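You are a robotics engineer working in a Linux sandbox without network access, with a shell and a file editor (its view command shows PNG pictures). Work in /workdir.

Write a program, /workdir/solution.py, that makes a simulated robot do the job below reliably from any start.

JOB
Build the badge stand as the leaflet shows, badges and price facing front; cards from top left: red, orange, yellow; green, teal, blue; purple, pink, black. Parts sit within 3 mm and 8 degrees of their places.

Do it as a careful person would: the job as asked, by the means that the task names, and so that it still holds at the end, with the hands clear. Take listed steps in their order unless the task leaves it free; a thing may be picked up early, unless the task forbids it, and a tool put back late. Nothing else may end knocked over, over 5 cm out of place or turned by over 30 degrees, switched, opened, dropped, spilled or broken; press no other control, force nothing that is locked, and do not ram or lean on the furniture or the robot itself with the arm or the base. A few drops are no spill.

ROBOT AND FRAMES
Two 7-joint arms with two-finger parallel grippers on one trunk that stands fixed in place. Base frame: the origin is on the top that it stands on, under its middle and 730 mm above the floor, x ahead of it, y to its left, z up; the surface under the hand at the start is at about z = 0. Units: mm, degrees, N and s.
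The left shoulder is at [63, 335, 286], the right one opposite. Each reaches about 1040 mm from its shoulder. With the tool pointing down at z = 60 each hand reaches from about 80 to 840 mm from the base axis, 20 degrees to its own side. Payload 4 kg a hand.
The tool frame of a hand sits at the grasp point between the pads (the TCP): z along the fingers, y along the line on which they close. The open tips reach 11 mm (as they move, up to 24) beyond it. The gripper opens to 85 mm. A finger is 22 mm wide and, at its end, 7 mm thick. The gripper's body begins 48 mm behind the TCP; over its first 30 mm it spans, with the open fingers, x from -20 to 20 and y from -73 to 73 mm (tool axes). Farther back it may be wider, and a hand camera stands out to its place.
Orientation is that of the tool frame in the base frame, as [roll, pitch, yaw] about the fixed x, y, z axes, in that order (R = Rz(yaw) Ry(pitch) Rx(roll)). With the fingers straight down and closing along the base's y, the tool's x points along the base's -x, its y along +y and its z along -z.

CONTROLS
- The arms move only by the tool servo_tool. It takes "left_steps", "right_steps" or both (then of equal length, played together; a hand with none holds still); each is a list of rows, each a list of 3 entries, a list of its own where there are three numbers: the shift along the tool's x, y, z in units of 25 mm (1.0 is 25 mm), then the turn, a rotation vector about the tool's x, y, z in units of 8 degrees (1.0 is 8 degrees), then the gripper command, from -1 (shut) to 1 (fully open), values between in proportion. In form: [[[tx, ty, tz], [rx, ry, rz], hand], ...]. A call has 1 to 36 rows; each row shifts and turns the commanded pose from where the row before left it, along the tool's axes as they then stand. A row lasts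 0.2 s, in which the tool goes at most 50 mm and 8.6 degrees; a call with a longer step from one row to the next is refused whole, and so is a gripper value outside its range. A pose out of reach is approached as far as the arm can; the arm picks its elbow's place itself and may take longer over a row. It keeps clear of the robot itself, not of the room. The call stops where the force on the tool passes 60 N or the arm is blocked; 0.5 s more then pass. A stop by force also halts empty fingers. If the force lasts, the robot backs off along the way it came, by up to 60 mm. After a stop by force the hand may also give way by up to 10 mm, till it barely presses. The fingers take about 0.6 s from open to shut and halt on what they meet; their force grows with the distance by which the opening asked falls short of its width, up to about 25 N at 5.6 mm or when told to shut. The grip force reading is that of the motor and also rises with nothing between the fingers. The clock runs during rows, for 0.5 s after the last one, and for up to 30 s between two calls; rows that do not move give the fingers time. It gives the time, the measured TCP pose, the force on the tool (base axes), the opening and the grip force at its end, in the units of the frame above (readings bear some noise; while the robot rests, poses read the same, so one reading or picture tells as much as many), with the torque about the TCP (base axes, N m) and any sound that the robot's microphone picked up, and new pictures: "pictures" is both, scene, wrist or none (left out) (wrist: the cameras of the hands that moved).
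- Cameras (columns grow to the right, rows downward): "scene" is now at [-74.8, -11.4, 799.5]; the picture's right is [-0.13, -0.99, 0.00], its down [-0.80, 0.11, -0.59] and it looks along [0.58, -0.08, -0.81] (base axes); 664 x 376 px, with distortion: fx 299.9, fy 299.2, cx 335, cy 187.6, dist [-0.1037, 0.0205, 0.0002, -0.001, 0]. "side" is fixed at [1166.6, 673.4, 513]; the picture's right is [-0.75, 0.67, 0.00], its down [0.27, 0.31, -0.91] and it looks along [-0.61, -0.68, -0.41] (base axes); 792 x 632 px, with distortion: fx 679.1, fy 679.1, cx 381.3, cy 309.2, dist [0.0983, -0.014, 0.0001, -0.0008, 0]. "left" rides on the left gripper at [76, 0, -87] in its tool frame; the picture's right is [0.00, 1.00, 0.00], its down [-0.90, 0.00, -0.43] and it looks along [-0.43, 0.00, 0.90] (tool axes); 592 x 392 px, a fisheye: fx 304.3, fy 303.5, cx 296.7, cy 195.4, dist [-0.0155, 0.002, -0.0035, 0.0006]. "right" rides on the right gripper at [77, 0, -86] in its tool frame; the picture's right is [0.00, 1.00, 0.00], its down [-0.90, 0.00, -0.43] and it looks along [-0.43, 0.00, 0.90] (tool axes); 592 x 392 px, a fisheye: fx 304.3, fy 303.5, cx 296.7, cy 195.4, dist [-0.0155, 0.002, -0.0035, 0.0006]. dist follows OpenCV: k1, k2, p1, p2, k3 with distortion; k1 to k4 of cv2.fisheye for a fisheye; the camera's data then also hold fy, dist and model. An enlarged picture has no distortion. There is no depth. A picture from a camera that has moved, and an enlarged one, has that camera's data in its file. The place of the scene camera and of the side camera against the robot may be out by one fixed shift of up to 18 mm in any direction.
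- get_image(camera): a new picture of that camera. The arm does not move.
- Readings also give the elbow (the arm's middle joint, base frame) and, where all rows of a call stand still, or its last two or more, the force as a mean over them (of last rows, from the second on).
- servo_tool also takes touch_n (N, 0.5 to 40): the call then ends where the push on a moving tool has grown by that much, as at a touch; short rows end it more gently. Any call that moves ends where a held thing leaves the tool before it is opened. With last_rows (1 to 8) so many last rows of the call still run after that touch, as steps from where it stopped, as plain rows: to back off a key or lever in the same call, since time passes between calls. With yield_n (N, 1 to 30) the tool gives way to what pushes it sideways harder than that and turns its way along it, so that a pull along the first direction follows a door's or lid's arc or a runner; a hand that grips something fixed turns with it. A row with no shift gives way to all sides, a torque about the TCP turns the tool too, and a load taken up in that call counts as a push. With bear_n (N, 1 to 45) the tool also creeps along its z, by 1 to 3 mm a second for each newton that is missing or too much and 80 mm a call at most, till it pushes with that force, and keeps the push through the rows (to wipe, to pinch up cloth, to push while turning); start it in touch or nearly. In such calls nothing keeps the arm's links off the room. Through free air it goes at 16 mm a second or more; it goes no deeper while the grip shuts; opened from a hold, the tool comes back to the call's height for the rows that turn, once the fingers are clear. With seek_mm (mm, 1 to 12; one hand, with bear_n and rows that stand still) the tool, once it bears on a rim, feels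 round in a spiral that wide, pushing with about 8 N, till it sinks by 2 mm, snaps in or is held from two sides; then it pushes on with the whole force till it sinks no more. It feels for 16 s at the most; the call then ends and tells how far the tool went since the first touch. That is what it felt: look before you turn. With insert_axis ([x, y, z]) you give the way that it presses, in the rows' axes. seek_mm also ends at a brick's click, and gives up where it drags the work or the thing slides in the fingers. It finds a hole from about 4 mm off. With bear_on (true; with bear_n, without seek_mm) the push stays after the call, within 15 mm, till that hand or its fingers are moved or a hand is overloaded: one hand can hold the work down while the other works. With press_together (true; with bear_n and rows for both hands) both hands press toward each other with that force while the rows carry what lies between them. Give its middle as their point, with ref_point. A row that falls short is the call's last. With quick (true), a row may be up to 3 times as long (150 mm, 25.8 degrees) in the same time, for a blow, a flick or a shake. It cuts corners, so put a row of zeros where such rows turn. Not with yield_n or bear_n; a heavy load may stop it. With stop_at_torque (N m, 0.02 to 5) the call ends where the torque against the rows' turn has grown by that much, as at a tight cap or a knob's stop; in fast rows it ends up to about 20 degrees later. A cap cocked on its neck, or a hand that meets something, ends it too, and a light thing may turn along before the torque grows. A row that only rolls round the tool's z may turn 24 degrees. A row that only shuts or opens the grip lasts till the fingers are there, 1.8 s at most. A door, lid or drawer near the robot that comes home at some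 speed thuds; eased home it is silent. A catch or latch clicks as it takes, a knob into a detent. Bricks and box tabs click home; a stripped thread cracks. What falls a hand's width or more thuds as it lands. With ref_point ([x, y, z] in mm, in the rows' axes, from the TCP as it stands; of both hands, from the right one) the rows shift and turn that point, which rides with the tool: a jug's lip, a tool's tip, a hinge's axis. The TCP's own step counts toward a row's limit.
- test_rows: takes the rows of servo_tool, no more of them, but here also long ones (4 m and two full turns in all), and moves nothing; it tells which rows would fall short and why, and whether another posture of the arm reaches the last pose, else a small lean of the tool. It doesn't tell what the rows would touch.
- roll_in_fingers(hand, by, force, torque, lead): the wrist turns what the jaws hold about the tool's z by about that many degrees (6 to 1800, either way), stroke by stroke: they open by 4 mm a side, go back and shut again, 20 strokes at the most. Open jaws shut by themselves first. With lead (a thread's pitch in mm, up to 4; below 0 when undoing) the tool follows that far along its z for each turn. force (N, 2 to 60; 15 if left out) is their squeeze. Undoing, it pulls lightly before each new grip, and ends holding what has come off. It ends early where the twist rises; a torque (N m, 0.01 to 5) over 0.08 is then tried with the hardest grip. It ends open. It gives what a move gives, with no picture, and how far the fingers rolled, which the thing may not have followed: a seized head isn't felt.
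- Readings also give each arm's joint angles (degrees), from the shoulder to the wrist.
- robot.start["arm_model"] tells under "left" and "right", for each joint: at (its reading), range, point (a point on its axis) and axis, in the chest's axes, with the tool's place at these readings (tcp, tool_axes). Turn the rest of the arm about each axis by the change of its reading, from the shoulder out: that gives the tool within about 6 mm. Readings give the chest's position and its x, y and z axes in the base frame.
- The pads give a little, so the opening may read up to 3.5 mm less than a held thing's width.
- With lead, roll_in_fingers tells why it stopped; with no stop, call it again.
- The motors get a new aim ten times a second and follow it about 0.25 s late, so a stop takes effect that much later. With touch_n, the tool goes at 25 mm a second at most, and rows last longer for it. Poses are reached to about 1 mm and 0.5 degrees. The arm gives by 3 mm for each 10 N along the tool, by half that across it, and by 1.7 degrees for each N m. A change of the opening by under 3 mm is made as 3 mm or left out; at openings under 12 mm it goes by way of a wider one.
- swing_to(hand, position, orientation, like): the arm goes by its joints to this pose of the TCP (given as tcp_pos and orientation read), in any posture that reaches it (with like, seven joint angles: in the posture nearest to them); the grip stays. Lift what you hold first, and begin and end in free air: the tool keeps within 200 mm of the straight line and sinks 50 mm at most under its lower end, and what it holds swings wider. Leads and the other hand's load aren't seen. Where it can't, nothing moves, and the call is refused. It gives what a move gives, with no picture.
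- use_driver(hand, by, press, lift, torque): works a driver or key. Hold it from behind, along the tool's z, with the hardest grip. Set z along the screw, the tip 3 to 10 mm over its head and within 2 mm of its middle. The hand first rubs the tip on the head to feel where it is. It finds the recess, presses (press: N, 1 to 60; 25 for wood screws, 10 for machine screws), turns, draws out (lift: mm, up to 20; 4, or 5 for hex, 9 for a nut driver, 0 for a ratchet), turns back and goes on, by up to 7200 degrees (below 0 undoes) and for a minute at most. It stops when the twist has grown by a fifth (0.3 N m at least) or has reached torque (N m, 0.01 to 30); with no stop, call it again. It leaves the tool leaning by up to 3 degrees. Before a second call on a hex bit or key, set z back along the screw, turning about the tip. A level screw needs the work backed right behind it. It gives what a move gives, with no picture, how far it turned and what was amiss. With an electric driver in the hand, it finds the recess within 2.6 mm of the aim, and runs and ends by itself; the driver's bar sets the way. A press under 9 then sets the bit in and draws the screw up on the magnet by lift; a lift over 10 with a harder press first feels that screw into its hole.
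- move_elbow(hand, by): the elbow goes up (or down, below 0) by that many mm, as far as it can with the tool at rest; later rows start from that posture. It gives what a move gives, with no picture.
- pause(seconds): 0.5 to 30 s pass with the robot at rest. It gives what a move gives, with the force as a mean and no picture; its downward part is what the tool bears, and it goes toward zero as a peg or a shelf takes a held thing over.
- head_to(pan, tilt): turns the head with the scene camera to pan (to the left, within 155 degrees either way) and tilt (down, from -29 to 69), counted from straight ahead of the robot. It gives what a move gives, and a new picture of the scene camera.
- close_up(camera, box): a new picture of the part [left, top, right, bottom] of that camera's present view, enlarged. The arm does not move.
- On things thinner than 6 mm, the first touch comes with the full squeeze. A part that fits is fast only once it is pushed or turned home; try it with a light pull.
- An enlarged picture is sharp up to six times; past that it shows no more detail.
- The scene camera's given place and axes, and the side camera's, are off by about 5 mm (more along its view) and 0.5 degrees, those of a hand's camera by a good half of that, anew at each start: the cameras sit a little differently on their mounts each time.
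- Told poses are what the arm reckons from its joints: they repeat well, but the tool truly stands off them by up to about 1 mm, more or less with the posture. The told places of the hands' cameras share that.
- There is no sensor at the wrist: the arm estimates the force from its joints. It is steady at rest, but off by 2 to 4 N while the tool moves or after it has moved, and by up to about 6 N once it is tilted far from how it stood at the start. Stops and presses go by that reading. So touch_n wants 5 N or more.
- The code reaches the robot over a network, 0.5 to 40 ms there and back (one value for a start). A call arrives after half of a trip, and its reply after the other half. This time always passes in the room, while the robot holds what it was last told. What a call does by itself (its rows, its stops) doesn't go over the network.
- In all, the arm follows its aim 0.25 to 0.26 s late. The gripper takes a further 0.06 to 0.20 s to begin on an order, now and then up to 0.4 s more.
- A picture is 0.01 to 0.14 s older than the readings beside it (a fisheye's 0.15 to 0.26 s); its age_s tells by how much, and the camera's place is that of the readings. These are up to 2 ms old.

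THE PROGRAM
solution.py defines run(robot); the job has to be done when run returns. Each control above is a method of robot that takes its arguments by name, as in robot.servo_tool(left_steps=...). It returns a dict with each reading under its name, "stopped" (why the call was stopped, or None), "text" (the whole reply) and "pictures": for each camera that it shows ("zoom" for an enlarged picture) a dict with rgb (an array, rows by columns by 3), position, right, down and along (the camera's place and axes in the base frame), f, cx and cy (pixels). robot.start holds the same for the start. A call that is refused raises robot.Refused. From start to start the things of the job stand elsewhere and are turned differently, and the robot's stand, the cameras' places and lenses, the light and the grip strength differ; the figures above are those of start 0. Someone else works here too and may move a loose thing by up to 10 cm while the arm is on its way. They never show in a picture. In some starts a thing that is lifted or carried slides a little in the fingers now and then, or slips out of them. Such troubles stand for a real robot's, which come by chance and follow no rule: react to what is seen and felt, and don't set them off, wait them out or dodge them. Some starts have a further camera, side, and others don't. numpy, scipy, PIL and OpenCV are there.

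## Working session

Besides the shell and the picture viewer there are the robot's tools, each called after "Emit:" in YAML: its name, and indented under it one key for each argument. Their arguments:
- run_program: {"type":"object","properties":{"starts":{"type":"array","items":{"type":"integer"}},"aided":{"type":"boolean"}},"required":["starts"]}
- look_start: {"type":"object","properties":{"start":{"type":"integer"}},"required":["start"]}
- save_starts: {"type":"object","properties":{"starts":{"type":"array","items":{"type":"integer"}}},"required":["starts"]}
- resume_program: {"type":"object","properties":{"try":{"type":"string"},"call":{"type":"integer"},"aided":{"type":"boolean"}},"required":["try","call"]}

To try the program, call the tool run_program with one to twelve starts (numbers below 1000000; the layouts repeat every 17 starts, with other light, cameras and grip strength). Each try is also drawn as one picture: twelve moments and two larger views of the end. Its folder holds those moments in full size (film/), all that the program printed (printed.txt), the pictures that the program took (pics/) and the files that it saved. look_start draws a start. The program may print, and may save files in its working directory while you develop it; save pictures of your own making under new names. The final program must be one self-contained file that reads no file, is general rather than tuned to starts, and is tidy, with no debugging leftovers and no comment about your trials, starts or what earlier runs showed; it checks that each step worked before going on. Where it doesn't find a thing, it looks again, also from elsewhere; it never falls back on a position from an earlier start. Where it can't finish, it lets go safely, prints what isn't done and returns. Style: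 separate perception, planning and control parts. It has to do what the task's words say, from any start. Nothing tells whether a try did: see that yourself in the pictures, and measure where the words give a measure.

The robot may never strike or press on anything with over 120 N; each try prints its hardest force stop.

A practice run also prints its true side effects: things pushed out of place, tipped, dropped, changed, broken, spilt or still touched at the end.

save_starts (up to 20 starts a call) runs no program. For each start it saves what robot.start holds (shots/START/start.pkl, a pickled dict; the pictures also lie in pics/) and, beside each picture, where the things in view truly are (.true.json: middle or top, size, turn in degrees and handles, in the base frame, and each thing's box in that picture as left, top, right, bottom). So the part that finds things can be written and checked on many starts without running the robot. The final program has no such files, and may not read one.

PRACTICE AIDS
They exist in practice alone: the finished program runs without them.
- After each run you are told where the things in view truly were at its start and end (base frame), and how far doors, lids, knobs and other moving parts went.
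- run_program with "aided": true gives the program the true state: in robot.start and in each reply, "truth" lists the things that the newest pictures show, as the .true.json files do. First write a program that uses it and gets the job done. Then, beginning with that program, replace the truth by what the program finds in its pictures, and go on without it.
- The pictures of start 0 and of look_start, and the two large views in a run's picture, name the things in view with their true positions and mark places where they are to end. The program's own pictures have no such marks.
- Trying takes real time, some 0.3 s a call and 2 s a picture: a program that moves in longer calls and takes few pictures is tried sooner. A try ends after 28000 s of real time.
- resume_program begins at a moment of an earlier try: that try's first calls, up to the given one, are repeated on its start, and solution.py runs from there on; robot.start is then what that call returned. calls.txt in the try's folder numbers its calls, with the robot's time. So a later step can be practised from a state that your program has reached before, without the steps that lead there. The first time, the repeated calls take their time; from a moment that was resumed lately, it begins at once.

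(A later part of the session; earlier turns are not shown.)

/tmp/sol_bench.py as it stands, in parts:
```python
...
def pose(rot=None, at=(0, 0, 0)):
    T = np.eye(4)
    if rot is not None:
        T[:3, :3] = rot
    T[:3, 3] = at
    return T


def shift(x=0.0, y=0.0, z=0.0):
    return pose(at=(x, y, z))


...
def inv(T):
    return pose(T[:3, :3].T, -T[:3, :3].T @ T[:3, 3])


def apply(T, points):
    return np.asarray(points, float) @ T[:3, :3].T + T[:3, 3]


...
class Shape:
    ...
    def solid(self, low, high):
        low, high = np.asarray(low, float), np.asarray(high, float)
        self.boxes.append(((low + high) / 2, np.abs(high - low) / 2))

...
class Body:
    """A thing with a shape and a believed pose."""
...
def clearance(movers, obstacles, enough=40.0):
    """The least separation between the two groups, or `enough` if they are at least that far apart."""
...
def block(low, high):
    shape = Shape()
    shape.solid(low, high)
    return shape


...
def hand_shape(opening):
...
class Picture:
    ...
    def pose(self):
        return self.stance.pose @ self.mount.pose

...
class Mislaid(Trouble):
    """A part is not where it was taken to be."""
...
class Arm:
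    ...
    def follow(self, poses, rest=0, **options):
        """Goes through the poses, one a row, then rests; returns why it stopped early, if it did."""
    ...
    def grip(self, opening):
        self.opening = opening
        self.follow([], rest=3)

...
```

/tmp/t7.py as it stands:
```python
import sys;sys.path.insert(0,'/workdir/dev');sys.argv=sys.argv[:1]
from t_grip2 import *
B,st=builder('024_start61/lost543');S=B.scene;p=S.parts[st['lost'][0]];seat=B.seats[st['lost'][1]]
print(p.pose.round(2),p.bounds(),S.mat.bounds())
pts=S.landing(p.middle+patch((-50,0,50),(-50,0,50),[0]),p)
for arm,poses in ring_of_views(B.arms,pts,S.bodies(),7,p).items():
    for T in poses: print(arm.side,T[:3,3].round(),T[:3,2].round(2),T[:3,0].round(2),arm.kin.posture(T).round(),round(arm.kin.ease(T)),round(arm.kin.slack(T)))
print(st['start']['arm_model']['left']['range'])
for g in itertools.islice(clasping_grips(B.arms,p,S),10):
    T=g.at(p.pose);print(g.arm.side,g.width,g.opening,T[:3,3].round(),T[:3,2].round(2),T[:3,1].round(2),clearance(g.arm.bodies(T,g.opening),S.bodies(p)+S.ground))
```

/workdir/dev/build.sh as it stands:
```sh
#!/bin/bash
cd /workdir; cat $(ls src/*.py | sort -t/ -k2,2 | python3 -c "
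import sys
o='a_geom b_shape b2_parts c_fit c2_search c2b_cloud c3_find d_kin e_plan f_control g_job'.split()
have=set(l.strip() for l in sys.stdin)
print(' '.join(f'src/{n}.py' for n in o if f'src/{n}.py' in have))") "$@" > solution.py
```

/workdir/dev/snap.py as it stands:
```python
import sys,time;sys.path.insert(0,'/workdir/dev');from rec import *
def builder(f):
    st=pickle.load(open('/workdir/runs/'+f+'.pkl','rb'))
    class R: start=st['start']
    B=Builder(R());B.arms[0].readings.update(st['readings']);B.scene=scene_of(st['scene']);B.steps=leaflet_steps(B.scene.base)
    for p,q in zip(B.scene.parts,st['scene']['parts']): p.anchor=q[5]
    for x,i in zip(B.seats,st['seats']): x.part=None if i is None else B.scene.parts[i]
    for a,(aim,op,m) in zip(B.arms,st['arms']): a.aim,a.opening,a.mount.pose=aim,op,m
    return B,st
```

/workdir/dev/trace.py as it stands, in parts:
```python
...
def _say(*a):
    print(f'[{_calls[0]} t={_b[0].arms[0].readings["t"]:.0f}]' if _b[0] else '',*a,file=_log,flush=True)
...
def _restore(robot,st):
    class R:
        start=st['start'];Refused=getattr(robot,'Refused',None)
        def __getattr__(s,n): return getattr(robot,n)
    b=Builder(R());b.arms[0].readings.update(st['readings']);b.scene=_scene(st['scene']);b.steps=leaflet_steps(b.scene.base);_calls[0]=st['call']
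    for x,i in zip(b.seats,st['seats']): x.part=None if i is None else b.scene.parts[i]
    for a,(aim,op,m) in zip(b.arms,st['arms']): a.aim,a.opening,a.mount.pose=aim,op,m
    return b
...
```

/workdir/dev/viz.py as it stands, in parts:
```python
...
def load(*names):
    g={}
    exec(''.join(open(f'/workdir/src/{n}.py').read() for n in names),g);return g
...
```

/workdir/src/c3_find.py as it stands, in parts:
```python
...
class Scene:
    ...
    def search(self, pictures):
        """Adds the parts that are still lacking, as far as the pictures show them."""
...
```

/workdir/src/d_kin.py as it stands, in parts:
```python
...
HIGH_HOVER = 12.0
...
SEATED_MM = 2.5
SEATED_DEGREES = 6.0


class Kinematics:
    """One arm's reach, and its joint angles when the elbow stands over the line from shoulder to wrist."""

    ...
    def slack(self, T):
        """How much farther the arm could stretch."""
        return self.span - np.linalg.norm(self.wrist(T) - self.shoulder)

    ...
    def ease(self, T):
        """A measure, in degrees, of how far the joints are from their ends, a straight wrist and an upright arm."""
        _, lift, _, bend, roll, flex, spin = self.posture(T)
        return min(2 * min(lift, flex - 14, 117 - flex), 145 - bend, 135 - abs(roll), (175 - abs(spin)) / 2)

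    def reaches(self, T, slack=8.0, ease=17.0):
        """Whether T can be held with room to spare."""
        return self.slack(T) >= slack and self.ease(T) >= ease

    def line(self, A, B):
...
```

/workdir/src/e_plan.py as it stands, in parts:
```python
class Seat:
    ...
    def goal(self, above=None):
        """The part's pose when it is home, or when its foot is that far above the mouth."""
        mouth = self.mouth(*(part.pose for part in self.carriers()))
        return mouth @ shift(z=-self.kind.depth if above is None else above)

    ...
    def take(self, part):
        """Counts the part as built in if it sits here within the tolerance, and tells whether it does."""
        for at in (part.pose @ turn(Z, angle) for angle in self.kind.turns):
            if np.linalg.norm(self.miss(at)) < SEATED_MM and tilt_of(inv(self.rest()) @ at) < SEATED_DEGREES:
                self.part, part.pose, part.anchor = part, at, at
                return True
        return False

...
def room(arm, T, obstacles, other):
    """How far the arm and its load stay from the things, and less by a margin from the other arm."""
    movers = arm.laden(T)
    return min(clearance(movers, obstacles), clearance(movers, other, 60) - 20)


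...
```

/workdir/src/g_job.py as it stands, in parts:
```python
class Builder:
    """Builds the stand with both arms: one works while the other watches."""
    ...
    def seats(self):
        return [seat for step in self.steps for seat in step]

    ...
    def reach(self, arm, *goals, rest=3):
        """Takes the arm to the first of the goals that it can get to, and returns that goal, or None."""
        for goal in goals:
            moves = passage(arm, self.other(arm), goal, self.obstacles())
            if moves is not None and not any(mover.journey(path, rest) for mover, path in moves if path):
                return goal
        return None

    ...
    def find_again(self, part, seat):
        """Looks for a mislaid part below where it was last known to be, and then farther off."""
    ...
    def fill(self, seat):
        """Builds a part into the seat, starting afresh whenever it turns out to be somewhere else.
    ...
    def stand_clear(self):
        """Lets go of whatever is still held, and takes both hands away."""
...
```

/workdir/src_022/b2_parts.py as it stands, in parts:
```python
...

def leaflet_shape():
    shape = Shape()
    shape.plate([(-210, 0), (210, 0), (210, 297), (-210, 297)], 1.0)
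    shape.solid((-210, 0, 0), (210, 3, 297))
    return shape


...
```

```bash
cd /workdir; cut -c1-260 runs/026_start61/trace.txt; ls runs/026_start61/pics
```

```text
[2 t=12]   SWING left [ -8.  16.   2.  84.  -0.  80. -80.] [-10.  15.   0.  84.   0.  80. -80.]
[4 t=24]   SWING right [ -9.  16.   1.  83.  -0.  81. -80.] [ -9.  16.   0.  84.   0.  81. -81.]
[5 t=27] hover [467.6 392.1 101.7] F [1.1 2.4 0.5] J [-23.3  30.2  -7.6 111.7 -13.3  38.3 -46.6] E [250.9 417.9 649.9]
[6 t=30] clear [474.2 390.   62.2] F [1.1 0.8 1.1] J [-22.8  35.5  -7.9 112.4 -14.1  32.3 -45.5] E [282.1 429.  629.1]
[7 t=31] clear2 [474.2 391.1  62.2] F [0.2 0.3 0.1] J [-23.   35.5  -7.8 112.4 -14.   32.3 -45.4] E [281.9 429.8 628.9]
[8 t=32]   call left stop: stopped in row 5 (left hand): the force on the tool changed  pos [475.8 389.7  49.1] F [1.5 0.2 0.6] w 71.1
[8 t=32] down stopped in row 5 (left hand): the force on the tool changed by as much as was asked; the commanded pose now lies on the row's line, as far along as the tool got [475.8 389.7  49.1] F [1.5 0.2 0.6] J [-22.   37.   -7.4 112.9 -14.1  29.8 -45.5] E [
[10 t=36] hover [469.6 394.2 101.5] F [-0.2  1.2 -1. ] J [-24.3  30.5  -7.8 111.4 -14.5  38.4 -44.9] E [252.1 422.9 649.1]
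[11 t=39] clear [474.  392.2  61.7] F [1.6 1.7 1.4] J [-23.4  35.5  -7.8 112.7 -15.   31.9 -44.1] E [281.9 432.  629.1]
[12 t=40] clear2 [474.  392.2  61.7] F [1.6 1.8 1.4] J [-23.4  35.5  -7.8 112.7 -15.   31.9 -44.1] E [281.9 432.  629.1]
[13 t=41]   call left stop: stopped in row 4 (left hand): the force on the tool changed  pos [476.  390.8  51.4] F [ 0.5  0.  -0.9] w 71.1
[13 t=41] down stopped in row 4 (left hand): the force on the tool changed by as much as was asked; the commanded pose now lies on the row's line, as far along as the tool got [476.  390.8  51.4] F [ 0.5  0.  -0.9] J [-22.2  36.6  -7.3 113.2 -14.9  29.6 -44.4]
[16 t=47] h37 [473.6 391.2  61.7] F [1.3 0.5 0.6] J [-22.1  35.5  -6.6 112.5 -15.4  32.5 -44.5] E [283. 427. 629.]
[17 t=47] h33 [473.7 391.   57.4] F [-0.4  1.1  1.2] J [-22.4  35.9  -6.9 112.8 -15.6  31.5 -44.1] E [285.9 429.1 627.1]
[18 t=48] h29 [475.3 391.1  54.1] F [0.9 0.9 1.8] J [-22.1  36.3  -6.8 112.9 -15.6  30.7 -44.1] E [287.8 428.1 624.9]
[19 t=49] h25 [475.8 391.1  51.6] F [1.4 1.6 5.2] J [-21.4  36.5  -6.4 113.1 -15.4  30.  -44.5] E [291.  425.8 623.9]
[20 t=50] h21 [475.9 389.8  48. ] F [ 0.7 -0.6  5.9] J [-20.7  36.9  -6.  113.1 -15.1  29.5 -44.8] E [294.  424.  622.9]
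[21 t=50] h17 [477.3 390.6  45.4] F [-0.1 -1.7  8.4] J [-19.9  37.1  -5.4 113.4 -15.   28.5 -45.4] E [296.  421.1 621.9]
[22 t=51] h13 [478.  389.5  42.3] F [ 0.1 -4.3  9.7] J [-19.4  37.4  -5.3 113.5 -14.9  27.9 -45.4] E [299. 420. 620.]
[23 t=52] h9 [477.4 388.1  35.9] F [ 2.1 -5.2  4.3] J [-19.7  38.4  -5.6 113.3 -15.1  27.6 -44.9] E [304.  423.  616.1]
[24 t=52] h5 [478.6 388.   31.9] F [ 0.9 -4.1  5.9] J [-20.   39.1  -5.9 113.2 -15.3  27.2 -44.5] E [306.9 426.  613. ]
[26 t=59] view [407.7 427.  123.3] F [ 27.1 -15.6  -6.9] J [  -8.3   20.4   16.9  123.2  -22.7   35.1 -104. ] E [206.1 357.  679.1]
[27 t=60]   ELBOW left [  -8.   20.   17.  123.  -23.   35. -104.] [ -22.   20.    0.  123.  -13.   33. -114.]
[27 t=60]   call left stop: out of reach pos [407.7 427.  123.3] F [ 27.2 -15.7  -6.9] w 84.0
[27 t=60] elbow [407.7 427.  123.3] F [ 27.2 -15.7  -6.9] J [  -8.3   20.4   16.9  123.2  -22.7   35.1 -104. ] E [206.1 357.  679.1]
[27 t=60] t: 59.7
left_tcp_pos: [407.7, 427.0, 123.3]
left_orientation: [-179.8, 8.1, 146.4]
left_ft_force: [27.2, -15.7, -6.9]
left_torque: [-0.34, 0.37, -1.75]
left_gripper_width: 84.0
left_finger_force: 0.0
left_joint angles: [-8.3, 20.4, 16.9, 123.2, -22.7, 35.1, -104.0]
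left_elbow: [206.1, 357.0, 679.1]
left hand out of reach, approached as far as the arm can: row 1
right_tcp_pos: [480.3, -400.1, 330.0]
right_orientation: [-180.0, -0.1, -90.0]
right_ft_force: [0.0, 0.5, 1.2]
right_torque: [-0.13, 0.03, -0.02]
right_gripper_width: 85.1
right_finger_force: 0.1
right_joint angles: [-8.8, 16.0, 1.1, 83.3, -0.2, 80.7, -80.1]
right_elbow: [173.8, -353.1, 690.0]
chest position: [0.0, -0.0, 285.9]
chest axes: [[1.0, 0.0, -0.0002], [0.0, 1.0, 0.0], [0.0002, 0.0, 1.0]]
head pan, tilt: [3.6, 48.7]
[28 t=62] pause [407.7 427.  123.3] F [ 27.1 -15.6  -6.9] J [  -8.3   20.4   16.9  123.2  -22.7   35.1 -104. ] E [206.1 357.  679.1]
[29 t=66] view2 [465.  477.8 155.3] F [-0.4  1.5  0.1] J [-35.5  35.7   1.   93.1 -24.8  68.9 -44.8] E [257.3 477.  627.1]
[29 t=66] END real 61 cpu 2
000_left.json
000_left.png
000_right.json
000_right.png
000_scene.json
000_scene.png
000_side.json
000_side.png
035_scene.json
035_scene.png
036_side.json
036_side.png
038_scene.json
038_scene.png
039_side.json
039_side.png
```

```bash
cd /workdir; python3 -c "
import cv2,numpy as np
a=cv2.imread('runs/026_start61/pics/035_scene.png');b=cv2.imread('runs/026_start61/pics/036_side.png')
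a=cv2.resize(a[60:376,0:400],None,fx=2,fy=2);b=cv2.resize(b[0:316,250:650],None,fx=2,fy=2)
cv2.imwrite('/tmp/m.png',np.clip((np.hstack([a,b])/255.)**.7*255,0,255))"; ls shots | tr '\n' ' '
```

```text
0 1 10 11 12 13 14 15 16 2 3 4 5 6 7 8 9 [ WARN:0@0.145] global loadsave.cpp:1063 imwrite_ Unsupported depth image for selected encoder is fallbacked to CV_8U.
```

View /tmp/m.png

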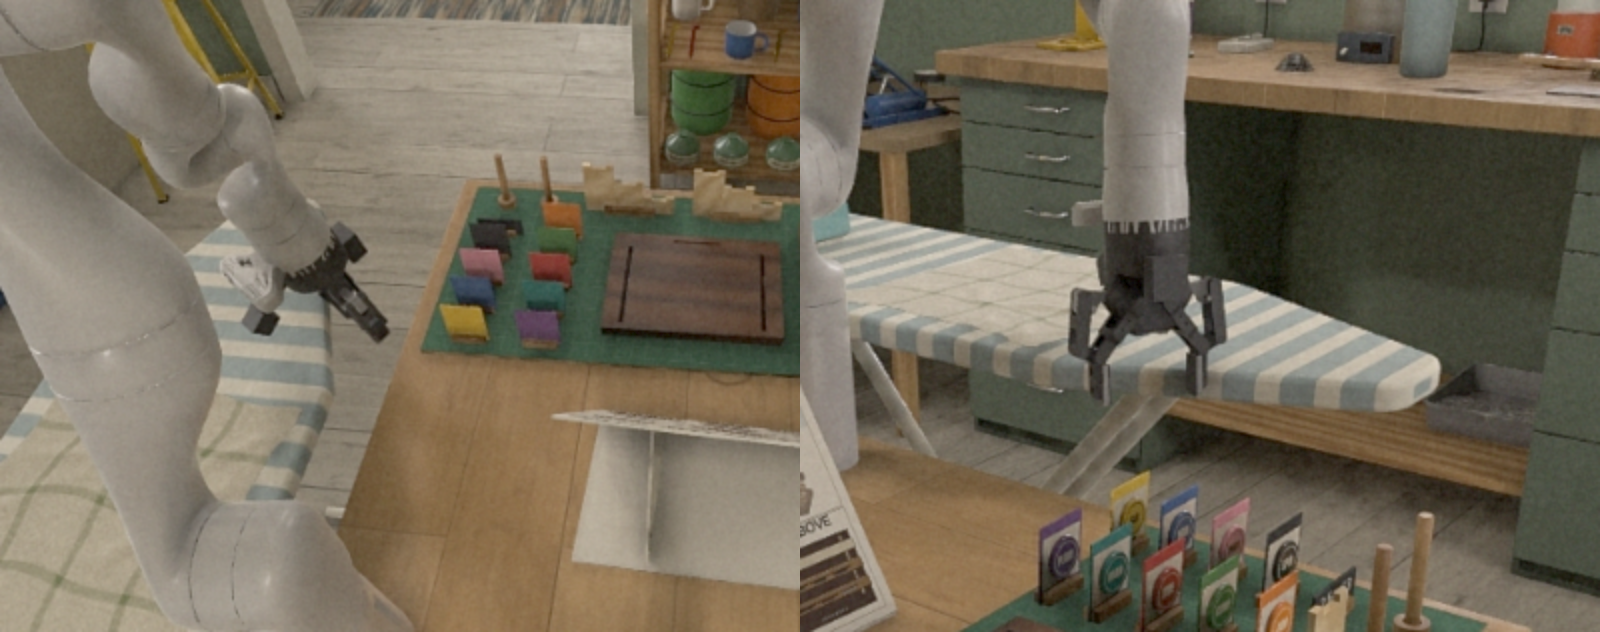

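```bash
cd /workdir; dev/build.sh dev/trace.py; cat > /tmp/t8.py <<'E'
import sys;sys.path.insert(0,'/workdir/dev');sys.argv=sys.argv[:1]
from snap import *
import json
sh=hand_shape(85)
for d in sorted(glob.glob('/workdir/runs/022_*'))+sorted(glob.glob('/workdir/runs/016_*'))[:4]:
    pts=[]
    for f in glob.glob(d+'/f*.pkl')+glob.glob(d+'/rec*.pkl')+glob.glob(d+'/way*.pkl')+glob.glob(d+'/search.pkl'):
        st=pickle.load(open(f,'rb'))
        for p in st['pics']:
            c=p['data'].get('cx');T=p['stance']
            # stance of a zoom is rotated; use screens (hand bodies) instead
            for boxes,S in p['screens']:
                if len(boxes)>5: pts.append((f.split('/')[-1][0],apply(S,sh.corners)))
    for tag in ('fs','rw'):
        P=[p for t,p in pts if t in tag]
        if not P: continue
        P=np.vstack(P);out=[]
        for z in (120,180,250,330):
            Q=P[P[:,2]<z];out.append(f'z<{z}: x {Q[:,0].min():.0f}..{Q[:,0].max():.0f} y {Q[:,1].min():.0f}..{Q[:,1].max():.0f}' if len(Q) else '')
        print(d[-7:],tag,' | '.join(out))
E
python3 /tmp/t8.py
```

```text
start56 fs z<120: x 378..823 y -396..405 | z<180: x 333..824 y -397..451 | z<250: x 308..854 y -398..451 | z<330: x 249..854 y -424..550
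start56 rw z<120: x 340..780 y -380..361 | z<180: x 306..825 y -411..443 | z<250: x 247..875 y -464..543 | z<330: x 142..875 y -491..561
start57 fs z<120: x 460..739 y -397..397 | z<180: x 385..788 y -397..414 | z<250: x 330..856 y -416..436 | z<330: x 249..856 y -422..440
start57 rw z<120: x 588..779 y -263..273 | z<180: x 308..804 y -369..445 | z<250: x 274..828 y -456..541 | z<330: x 243..840 y -472..559
start58 fs z<120: x 376..762 y -392..395 | z<180: x 373..794 y -409..395 | z<250: x 340..825 y -428..422 | z<330: x 249..825 y -428..442
start58 rw z<120: x 518..681 y -369..311 | z<180: x 375..764 y -439..463 | z<250: x 304..836 y -532..539 | z<330: x 286..836 y -548..557
start59 fs z<120: x 474..762 y -339..392 | z<180: x 385..794 y -410..415 | z<250: x 366..855 y -429..435 | z<330: x 352..855 y -429..440
start59 rw z<120: x 607..682 y -208..-105 | z<180: x 237..818 y -327..649 | z<250: x 235..859 y -420..733 | z<330: x 220..859 y -436..749
start60 fs z<120: x 394..722 y -394..510 | z<180: x 306..781 y -396..625 | z<250: x 289..800 y -398..654 | z<330: x 249..826 y -423..654
start60 rw z<120: x 542..760 y -423..-17 | z<180: x 273..785 y -448..409 | z<250: x 249..839 y -540..538 | z<330: x 233..844 y -559..556
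start61 fs z<120: x 503..725 y -402..390 | z<180: x 384..781 y -402..414 | z<250: x 299..854 y -417..435 | z<330: x 249..855 y -423..440
start61 rw z<120: x 519..755 y -238..435 | z<180: x 441..785 y -426..462 | z<250: x 304..804 y -550..509 | z<330: x 286..810 y -595..521
start62 fs z<120: x 351..796 y -427..394 | z<180: x 308..796 y -427..510 | z<250: x 297..855 y -427..538 | z<330: x 249..855 y -427..538
start62 rw z<120: x 492..751 y -305..342 | z<180: x 310..794 y -455..462 | z<250: x 248..808 y -571..517 | z<330: x 231..821 y -589..548
start63 fs z<120: x 455..726 y -396..390 | z<180: x 386..784 y -396..414 | z<250: x 293..855 y -416..436 | z<330: x 273..856 y -421..440
start63 rw z<120: x 624..647 y 131..246 | z<180: x 377..742 y 74..321 | z<250: x 284..786 y -163..417 | z<330: x 268..816 y -412..435
start36 fs z<120: x 504..679 y -397..391 | z<180: x 386..782 y -397..393 | z<250: x 338..826 y -397..420 | z<330: x 250..827 y -423..420
start37 fs z<120: x 505..679 y -398..390 | z<180: x 385..782 y -398..393 | z<250: x 338..824 y -438..419 | z<330: x 249..825 y -481..419
start38 fs z<120: x 504..678 y -389..390 | z<180: x 386..781 y -399..393 | z<250: x 332..826 y -416..420 | z<330: x 250..826 y -423..420
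start38 rw z<120: x 521..760 y -429..-222 | z<180: x 496..785 y -454..-203 | z<250: x 428..832 y -547..-117 | z<330: x 412..844 y -564..411
start40 fs  | z<180: x 646..781 y 154..415 | z<250: x 464..854 y -301..436 | z<330: x 424..855 y -412..440
start40 rw z<120: x 582..725 y -275..-123 | z<180: x 364..875 y -307..397 | z<250: x 362..884 y -322..525 | z<330: x 344..884 y -412..543
```

Emit:
save_starts:
  starts: [17,18,19,20,21,22,23,24,25,26,27,28,29,30,31,32,33,34,35,36]

```text
shots/17: start.pkl, pics/000_scene.true.json, pics/000_right.true.json, pics/000_left.true.json, pics/000_side.true.json
shots/18: start.pkl, pics/000_scene.true.json, pics/000_right.true.json, pics/000_left.true.json, pics/000_side.true.json
shots/19: start.pkl, pics/000_scene.true.json, pics/000_right.true.json, pics/000_left.true.json, pics/000_side.true.json
shots/20: start.pkl, pics/000_scene.true.json, pics/000_right.true.json, pics/000_left.true.json, pics/000_side.true.json
shots/21: start.pkl, pics/000_scene.true.json, pics/000_right.true.json, pics/000_left.true.json, pics/000_side.true.json
shots/22: start.pkl, pics/000_scene.true.json, pics/000_right.true.json, pics/000_left.true.json, pics/000_side.true.json
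shots/23: start.pkl, pics/000_scene.true.json, pics/000_right.true.json, pics/000_left.true.json, pics/000_side.true.json
shots/24: start.pkl, pics/000_scene.true.json, pics/000_right.true.json, pics/000_left.true.json, pics/000_side.true.json
shots/25: start.pkl, pics/000_scene.true.json, pics/000_right.true.json, pics/000_left.true.json, pics/000_side.true.json
shots/26: start.pkl, pics/000_scene.true.json, pics/000_right.true.json, pics/000_left.true.json, pics/000_side.true.json
shots/27: start.pkl, pics/000_scene.true.json, pics/000_right.true.json, pics/000_left.true.json, pics/000_side.true.json
shots/28: start.pkl, pics/000_scene.true.json, pics/000_right.true.json, pics/000_left.true.json, pics/000_side.true.json
shots/29: start.pkl, pics/000_scene.true.json, pics/000_right.true.json, pics/000_left.true.json, pics/000_side.true.json
shots/30: start.pkl, pics/000_scene.true.json, pics/000_right.true.json, pics/000_left.true.json, pics/000_side.true.json
shots/31: start.pkl, pics/000_scene.true.json, pics/000_right.true.json, pics/000_left.true.json, pics/000_side.true.json
shots/32: start.pkl, pics/000_scene.true.json, pics/000_right.true.json, pics/000_left.true.json, pics/000_side.true.json
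shots/33: start.pkl, pics/000_scene.true.json, pics/000_right.true.json, pics/000_left.true.json, pics/000_side.true.json
shots/34: start.pkl, pics/000_scene.true.json, pics/000_right.true.json, pics/000_left.true.json, pics/000_side.true.json
shots/35: start.pkl, pics/000_scene.true.json, pics/000_right.true.json, pics/000_left.true.json, pics/000_side.true.json
shots/36: start.pkl, pics/000_scene.true.json, pics/000_right.true.json, pics/000_left.true.json, pics/000_side.true.json
```

```bash
cd /workdir; python3 - <<'E'
import cv2,numpy as np,pickle
ims=[]
for i in range(0,20):
    st=pickle.load(open(f'shots/{i}/start.pkl','rb'));a=np.asarray(st['pictures']['scene']['rgb'])[...,::-1]
    a=cv2.resize(a,(400,226),interpolation=cv2.INTER_AREA);a=np.clip((a/255.)**.7*255,0,255).astype(np.uint8).copy()
    cv2.putText(a,str(i),(3,18),0,.6,(0,255,255),2);ims.append(a)
cv2.imwrite('/tmp/m.png',np.vstack([np.hstack(ims[i:i+4]) for i in range(0,20,4)]))
E
```

```text
(no output)
```

View /tmp/m.png

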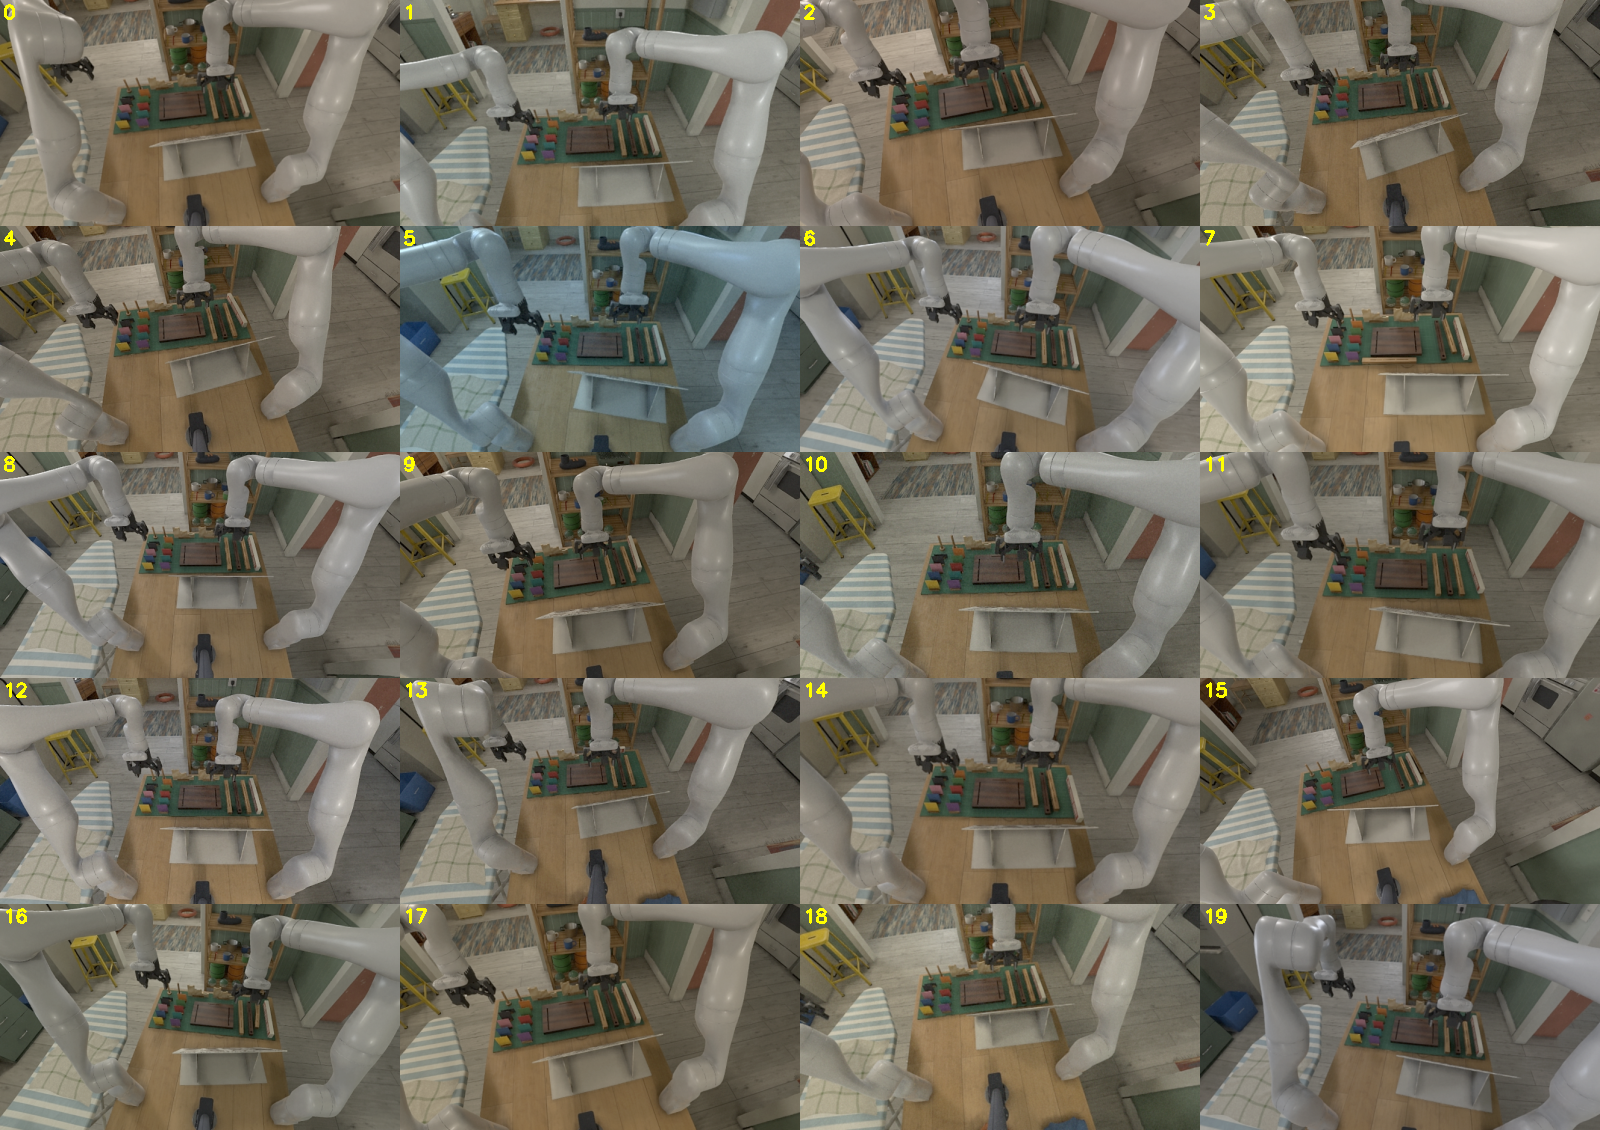

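```bash
cd /workdir; python3 - <<'E'
import sys
sys.path.insert(0,'/workdir/dev');from ed import *
sub('src/d_kin.py','''SEATED_DEGREES = 6.0
''','''SEATED_DEGREES = 6.0
# Furniture may stand on either side of the table, so the hands go out there only well above its top.
SURROUNDINGS = [Body("furniture", block((-200, side * 450, -730), (1200, side * 1200, 170)), np.eye(4))
                for side in (-1, 1)]
''',1)
sub('src/d_kin.py','''        return self.slack(T) >= slack and self.ease(T) >= ease
''','''        return self.slack(T) >= slack and self.ease(T) >= ease and \\
            clearance([Body("hand", hand_shape(85), T)], SURROUNDINGS, 2) >= 2
''',1)
sub('src/e_plan.py','''    return min(clearance(movers, obstacles), clearance(movers, other, 60) - 20)''','''    return min(clearance(movers, obstacles + SURROUNDINGS), clearance(movers, other, 60) - 20)''',1)
E
grep -n "room(" src/*.py; dev/build.sh dev/trace.py; python3 /tmp/t7.py; awk 'length>120{print FILENAME": "FNR": "length}' src/*.py
```

```text
src/e_plan.py:386:def room(arm, T, obstacles, other):
src/e_plan.py:399:    free = [room(arm, T, obstacles, other) for T in ends]
src/e_plan.py:405:        return all(kin.slack(T) > 2 and kin.ease(T) > tight and room(arm, T, obstacles, other) >= margin for T in stops)
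[[ -0.96  -0.     0.3  469.41]
 [  0.27   0.43   0.86 357.61]
 [ -0.13   0.9   -0.41  27.69]
 [  0.     0.     0.     1.  ]] (array([442.65, 349.85,  -5.47]), array([516.82, 425.69,  31.97])) (array([ 438., -354.,    0.]), array([762., 382.,   9.]))
left [417. 497. 206.] [ 0.23 -0.4  -0.89] [-0.44  0.77 -0.46] [-46.  22.   0. 106. -30.  63. -57.] 39 285
left [543. 497. 206.] [-0.23 -0.4  -0.89] [ 0.44  0.77 -0.46] [-28.  49.   0.  56. -14.  99. -31.] 36 83
left [556. 388. 157.] [-0.46  0.   -0.89] [ 0.89 -0.   -0.46] [-5. 54.  0. 55.  3. 98.  5.] 37 82
left [518. 322. 157.] [-0.23  0.4  -0.89] [ 0.44 -0.77 -0.46] [14. 41.  0. 82. 20. 78. 38.] 63 176
left [532. 357. 146.] [ 0.14 -0.08 -0.99] [ 0.85 -0.49  0.17] [ -7.  27.   0. 105.  -9.  41.  44.] 40 277
left [480. 407. 175.] [-0.   -0.13 -0.99] [-0.   -0.99  0.13] [-16.  25.   0. 101.  -9.  56. 111.] 32 261
right [414. 350. 157.] [ 0.4   0.23 -0.89] [-0.77 -0.44 -0.46] [ 70.  57.   0.  49.  21.  54. 131.] 22 64
[[-175.0, 175.0], [-126.0, 126.0], [-175.0, 175.0], [2.0, 145.0], [-175.0, 175.0], [-117.0, 117.0], [-175.0, 175.0]]
left 56 71.0 [485. 405.  11.] [ 0.21  0.3  -0.93] [-0.96  0.27 -0.13] -13.087102456925685
src/c3_find.py: 144: 121
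src/c3_find.py: 215: 121
src/c3_find.py: 227: 129
src/e_plan.py: 468: 126
src/e_plan.py: 530: 123
src/f_control.py: 38: 121
src/f_control.py: 83: 121
```

```bash
cd /workdir; python3 - <<'E'
import sys
sys.path.insert(0,'/workdir/dev');from ed import *
sub('src/b2_parts.py','''    shape.solid((-210, 0, 0), (210, 3, 297))
''','''    shape.solid((-210, 0, 0), (210, 3, 297))
    shape.solid((-210, 10, 0), (210, 130, 260))
''',1)
sub('src/b2_parts.py','''def leaflet_shape():
''','''def leaflet_shape():
    """The board, and the room that its prop takes behind it."""
''',1)
E
cat > dev/resume.py <<'E'


def _resume(robot):
    st=_pickle.load(open('/workdir/runs/'+RESUME_FILE+'.pkl','rb'))
    b=_restore(robot,st);part,seat=b.scene.parts[st['lost'][0]],b.seats[st['lost'][1]]
    b.arms[0].readings.update({k:v for k,v in robot.start.items() if k not in('pictures','truth','arm_model')})
    for a in b.arms: a.aim=a.pose;_say('start',a.side,a.pose[:3,3],a.width)
    try:
        b.find_again(part,seat);seat.take(part);b.fill(seat)
    except Trouble as e: print(e)
    b.stand_clear();print('seated' if seat.part else 'NOT seated')
_run=_resume
RESUME_FILE='022_start61/lost403'
E
dev/build.sh dev/trace.py dev/resume.py
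```

```text
(no output)
```

Emit:
resume_program:
  try: "022_start61"
  call: 434
  aided: true

```text
start 61: the program ran to its end; ended at 1021 s after 12 calls; force stops 0; side effects: none; picture: runs/028_start61/film.png
truly, at the start (base frame, mm): stepped cheek middle [725.0, -45.0, 57.0], turned 90.0 degrees; stepped cheek middle [725.0, 125.0, 57.0], turned 90.0 degrees; plain rail middle [575.0, -157.0, 20.0], turned 180.0 degrees; plain rail middle [575.0, -267.0, 20.0], turned 180.0 degrees; drilled rail middle [575.0, -212.0, 20.0], turned 180.0 degrees; dowel post middle [725.0, 255.0, 61.0], turned 90.0 degrees; dowel post middle [725.0, 325.0, 61.0], turned 90.0 degrees; header sign middle [575.0, -322.0, 30.0], turned 180.0 degrees; price slate middle [660.0, 320.0, 25.0], turned 90.0 degrees; red badge card middle [563.0, 220.0, 44.0], turned 90.0 degrees; orange badge card middle [663.0, 220.0, 44.0], turned 90.0 degrees; yellow badge card middle [463.0, 320.0, 44.0], turned 90.0 degrees; green badge card middle [613.0, 220.0, 44.0], turned 90.0 degrees; teal badge card middle [513.0, 220.0, 44.0], turned 90.0 degrees; blue badge card middle [513.0, 320.0, 44.0], turned 90.0 degrees; purple badge card middle [463.0, 220.0, 44.0], turned 90.0 degrees
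truly, at the end (base frame, mm): stepped cheek middle [622.0, -204.0, 66.0], turned -179.0 degrees; stepped cheek middle [619.0, -9.0, 66.0], turned -179.0 degrees; plain rail middle [666.0, -105.0, 53.0], turned -89.0 degrees; plain rail middle [620.0, -106.0, 89.0], turned -89.0 degrees; drilled rail middle [607.0, -120.0, 118.0], turned 69.0 degrees; dowel post middle [769.0, 232.0, 61.0], turned 86.0 degrees; dowel post middle [774.0, 302.0, 61.0], turned 86.0 degrees; header sign middle [579.0, -333.0, 30.0], turned 176.0 degrees; price slate middle [708.0, 302.0, 25.0], turned 86.0 degrees; red badge card middle [622.0, -190.0, 109.0], turned 77.0 degrees; orange badge card middle [640.0, -132.0, 110.0], turned 70.0 degrees; yellow badge card middle [662.0, -76.0, 102.0], turned 69.0 degrees; green badge card middle [655.0, -168.0, 97.0], turned 91.0 degrees; teal badge card middle [244.0, 208.0, 3.0], turned 81.0 degrees; blue badge card middle [563.0, 311.0, 44.0], turned 86.0 degrees; purple badge card middle [506.0, 215.0, 44.0], turned 86.0 degrees
the teal card is not to be seen
NOT seated
```

```bash
cd /workdir; cut -c1-220 runs/028_start61/trace.txt | head -20; diff <(head -434 runs/028_start61/calls.txt) <(head -434 runs/022_start61/calls.txt) | head -12; diff <(head -403 runs/023_start61/calls.txt) <(head -403 runs/022_start61/calls.txt) | head -5
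```

```text
[403 t=960] start left [182.5  19.5 450.1] 85.0
[403 t=960] start right [ 481.3 -399.6  329.4] 85.0
[403 t=960]  LOOKING for teal card [511.01  53.22 281.69] lost403
[403 t=960]   NOREACH left 1
[403 t=960]   NOREACH left 1
[403 t=960]   NOREACH left 1
[403 t=960]   NOREACH left 1
[403 t=960]   NOREACH left 1
[404 t=962]   ELBOW right [  8.  16.  25.  84.  -7.  81. -73.] [ -9.  16.   0.  84.  -0.  80. -81.]
[404 t=962]   call right stop: out of reach pos [ 481.1 -400.2  329.3] F [1.  1.1 0.4] w 85.1
[407 t=971]   NOREACH right 1
[407 t=971]   NOREACH left 1
[407 t=971]   NOREACH left 1
[407 t=971]   NOREACH left 1
[407 t=971]   NOREACH left 1
[407 t=971]   NOREACH left 1
[407 t=971]   NOREACH left 1
[407 t=971]   NOREACH right 1
[407 t=971]   NOREACH left 1
[407 t=971]   NOREACH left 1
403,434c403,434
< 403 863.0 s servo_tool
< 404 867.0 s servo_tool
< 405 869.8 s servo_tool
< 406 869.8 s close_up
< 407 873.0 s servo_tool
< 408 873.0 s close_up
< 409 876.3 s servo_tool
< 410 879.4 s servo_tool
< 411 879.4 s close_up
< 412 882.9 s servo_tool
< 413 882.9 s close_up
```

```bash
cd /workdir; sed -n '237,256p' runs/022_start61/trace.txt | cut -c1-200; for r in 016 017 022; do grep -h -A8 "clasp True [57][06]" runs/${r}_*/trace.txt | grep -E "clasp|held|slipped|shown|HANDED" | grep -v "TROUBLE in \(show\|rescue\)" | cut -c1-120; done | head -60
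```

```text
[378 t=788]  REVIEW
[393 t=826]    err True 6 [  0.28   0.11 -10.88  -0.22   0.03  -0.17]
[393 t=826]   SITS True low rail [ 0.28  0.11  0.12 -0.22  0.03 -0.17]
[393 t=826]    err True 6 [ -0.06  -0.36 -10.37   3.01  -0.06  -0.06]
[393 t=826]   SITS True red card [-0.06 -0.32  0.66 -0.99 -0.06 -0.06]
[393 t=826]    err True 6 [ -0.37  -0.32 -10.32   2.99  -0.03  -0.09]
[393 t=826]   SITS True orange card [-0.37 -0.27  0.7  -1.01 -0.04 -0.09]
[393 t=826]    err True 6 [ -0.23  -0.74 -10.36   2.56  -0.08   0.02]
[393 t=826]   SITS True yellow card [-0.23 -0.69  0.69 -1.44 -0.08  0.02]
[393 t=826]    err True 6 [ -0.38  -0.03 -10.18   3.8    0.12   0.03]
[393 t=826]   SITS True green card [-0.38  0.02  0.82 -0.2   0.12  0.03]
[393 t=826]  REVIEWED True
[393 t=826]  RESCUE
[393 t=826]  pick left [555.79  70.81 117.63] tool [ 0.   10.32 24.68] lean 13 w 56 open 71.0
[398 t=846]   fit109 teal c s=0.80/100 x=0.85 z=0.72 m=41 d=[-0.52 -0.16 -0.29  0.01  0.01  0.07] st=[-0.28 -0.6  -1.17]
[401 t=852]   clasp True 56 56.2 29.5
[402 t=854]   held w 56.2 f 29.7 J [ 21.  46.   2.  73. -16.  62.  -0.]
[403 t=859] TROUBLE in reach Mislaid the teal card slipped out of the fingers
[403 t=859] TROUBLE in show Mislaid the teal card slipped out of the fingers
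[403 t=859] TROUBLE in rescue Mislaid the teal card slipped out of the fingers
[376 t=807]   clasp True 56 56.1 2.0
[377 t=809]   held w 56.1 f 1.5 J [ 19.  37.   8. 106. -10.  46.  -5.]
[382 t=820]   shown [-0.97  0.22 -0.04] hold [ 1.4   0.34 -0.84 -1.27 -0.24  0.32]
[481 t=1070]   clasp True 56 56.4 2.4
[482 t=1071]   held w 56.4 f 2.5 J [ 28.  56.   8.  64.  -9.  62. -19.]
[486 t=1082]   shown [-0.79 -0.26 -0.56] hold [ 3.34  0.01  0.21 -1.49  1.77 -2.62]
[279 t=701]   clasp True 56 55.9 1.8
[280 t=702]   held w 55.9 f 1.3 J [ 30.  61.   6.  42.  -6.  78. -26.]
[284 t=711]   shown [ 0.51  0.28 -0.81] hold [-0.3  -0.2   1.16  0.42 -0.22  0.14]
[438 t=1019]   clasp True 70 70.0 2.3
[439 t=1021]   held w 70.0 f 1.4 J [ 27.  44.  28.  98. -32.  36. -40.]
[444 t=1037]   shown [-0.94  0.01  0.34] hold [-0.59  0.01 -1.1  -0.3   0.07  0.06]
[489 t=1165]   clasp True 56 55.9 31.6
[490 t=1166]   held w 55.9 f 31.8 J [  7.  42. -10.  97.  10.  41.  36.]
[495 t=1180]   shown [1.   0.01 0.  ] hold [-1.85  0.07  1.24  0.19  0.1   0.2 ]
[299 t=641]   clasp True 56 56.0 23.2
[300 t=643]   held w 56.0 f 22.4 J [ 30.  52.   4.  62.  -6.  64. -19.]
[304 t=652]   shown [ 0.52  0.28 -0.81] hold [-1.54 -0.74  0.62  0.26  0.04 -0.27]
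[441 t=962]   clasp True 56 56.0 22.8
[442 t=964]   held w 56.0 f 22.3 J [ 27.  65.  10.  40. -15.  80. -12.]
[446 t=975]   shown [-0.75 -0.28 -0.59] hold [-1.36  1.11 -0.43 -0.43 -0.74  0.37]
[336 t=762]   clasp True 56 56.1 27.7
[337 t=764]   held w 56.1 f 28.4 J [ 26.  52.  -2.  63.   2.  65. -28.]
[341 t=772]   shown [ 0.94 -0.   -0.35] hold [-1.26  0.18  0.54  0.12 -0.05  0.05]
[566 t=1216]   clasp True 56 56.1 27.9
[567 t=1217]   held w 56.1 f 28.1 J [ 23.  67.   7.  38.  -7.  80. -22.]
[572 t=1230]   shown [-0.93 -0.22 -0.3 ] hold [-0.53  1.   -1.67  0.49  0.04  0.39]
[412 t=993]   clasp True 56 56.0 29.6
[413 t=994]   held w 56.0 f 29.8 J [ 14.  60.   6.  55.  -2.  66. -11.]
[417 t=1006]   shown [-0.94  0.   -0.35] hold [-1.02  0.45  0.16  0.4  -0.09  0.28]
[510 t=1233]   clasp True 56 55.7 29.3
[511 t=1235]   held w 55.7 f 29.6 J [ 22.  50.  19.  82. -19.  45.   3.]
[516 t=1251]   shown [-0.94  0.   -0.34] hold [-0.11  0.59 -0.33  0.24  0.05  0.09]
[492 t=1106]   clasp True 56 55.4 3.0
[493 t=1108]   held w 55.4 f 3.2 J [ 22.  48.  19.  81. -18.  48.   2.]
[497 t=1120]   shown [-0.94  0.01 -0.34] hold [ 0.34  0.6  -0.46  0.26  0.1   0.22]
[637 t=1448]   clasp True 56 55.4 2.1
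[638 t=1450]   held w 54.8 f 0.0 J [12. 55.  4. 64. -4. 69. -5.]
[642 t=1462]   shown [-0.94  0.   -0.34] hold [ 0.45  0.   -0.07  0.    0.06  0.  ]
[748 t=1800]   clasp True 56 55.4 1.6
[749 t=1802]   held w 55.4 f 0.8 J [14. 55.  9. 64. -9. 69. -2.]
[753 t=1816]   shown [-0.94 -0.   -0.35] hold [-0.25  0.22 -0.39 -0.39 -0.03  0.21]
[824 t=2003]   clasp True 70 71.0 40.5
[827 t=2008] TROUBLE in pick Mislaid the black card slipped out of the fingers
[860 t=2093]   clasp True 70 70.0 1.8
[861 t=2095]   held w 70.0 f 1.6 J [20. 51. 17. 75. -0. 53. 12.]
[866 t=2109]   shown [ 0.17 -0.38  0.91] hold [-0.62  0.56 -0.11 -0.11  2.42  0.01]
[452 t=1091]   clasp True 56 55.9 1.5
[453 t=1093]   held w 55.9 f 1.6 J [  2.  38.   3. 107.  -3.  43.   3.]
[458 t=1109]   shown [-0.94 -0.   -0.34] hold [ 0.34  0.   -0.08  0.    0.2   0.  ]
[534 t=1324]   clasp True 56 55.9 1.6
[535 t=1326]   held w 55.9 f 1.4 J [ 18.  47.  11.  81. -10.  46.  -4.]
[540 t=1343]   shown [-0.94  0.   -0.34] hold [ 0.43  0.   -0.26  0.    0.14  0.  ]
[487 t=1097]   clasp True 70 69.9 1.7
[488 t=1101]   held w 69.9 f 1.6 J [ 28.  40.  34.  91. -31.  58. -72.]
[493 t=1116]   shown [ 0.57 -0.36  0.74] hold [-1.08 -0.76 -0.91 -0.27  0.04 -0.26]
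[605 t=1363]   clasp True 56 56.0 1.5
[606 t=1364]   held w 56.0 f 1.2 J [  8.  46.  13.  82. -14.  44.   9.]
[611 t=1377]   shown [-0.99  0.13 -0.  ] hold [ 0.    1.01 -1.25  0.7  -0.6  -0.1 ]
[395 t=915]   clasp True 56 55.9 2.3
```

```bash
cd /workdir; cat > dev/gaps.py <<'E'


# dev only: let parts fall beside their seats, into the stand
_rng=[None];_dropped={}
_IN=Builder.install
def _install(self,grip,seat):
    if _rng[0] is None: _rng[0]=np.random.default_rng(int(self.arms[0].robot.start['pictures']['left']['rgb'].sum())%100000)
    arm,rng=grip.arm,_rng[0]
    if seat.name not in _dropped and rng.random()<GAP_P.get(seat.kind.name,0):
        _dropped[seat.name]=1
        goals=[shift(rng.choice([-1,1])*rng.uniform(12,34),rng.uniform(-25,25),rng.uniform(5,70))@seat.goal(HIGH_HOVER)@inv(arm.hold) for _ in range(6)]
        if self.reach(arm,*goals) is not None:
            part,arm.load=arm.load,None;_say(' DROP',part.name,part.middle)
            arm.opening=min(85,grip.width+14);arm.follow([],5)
            raise Mislaid(part,'was dropped for practice')
    return _IN(self,grip,seat)
Builder.install=_install
GAP_P={'card':.25,'dowel':.3,'price slate':.4}
E
dev/build.sh dev/trace.py dev/gaps.py; python3 -c "import solution"
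```

```text
(no output)
```

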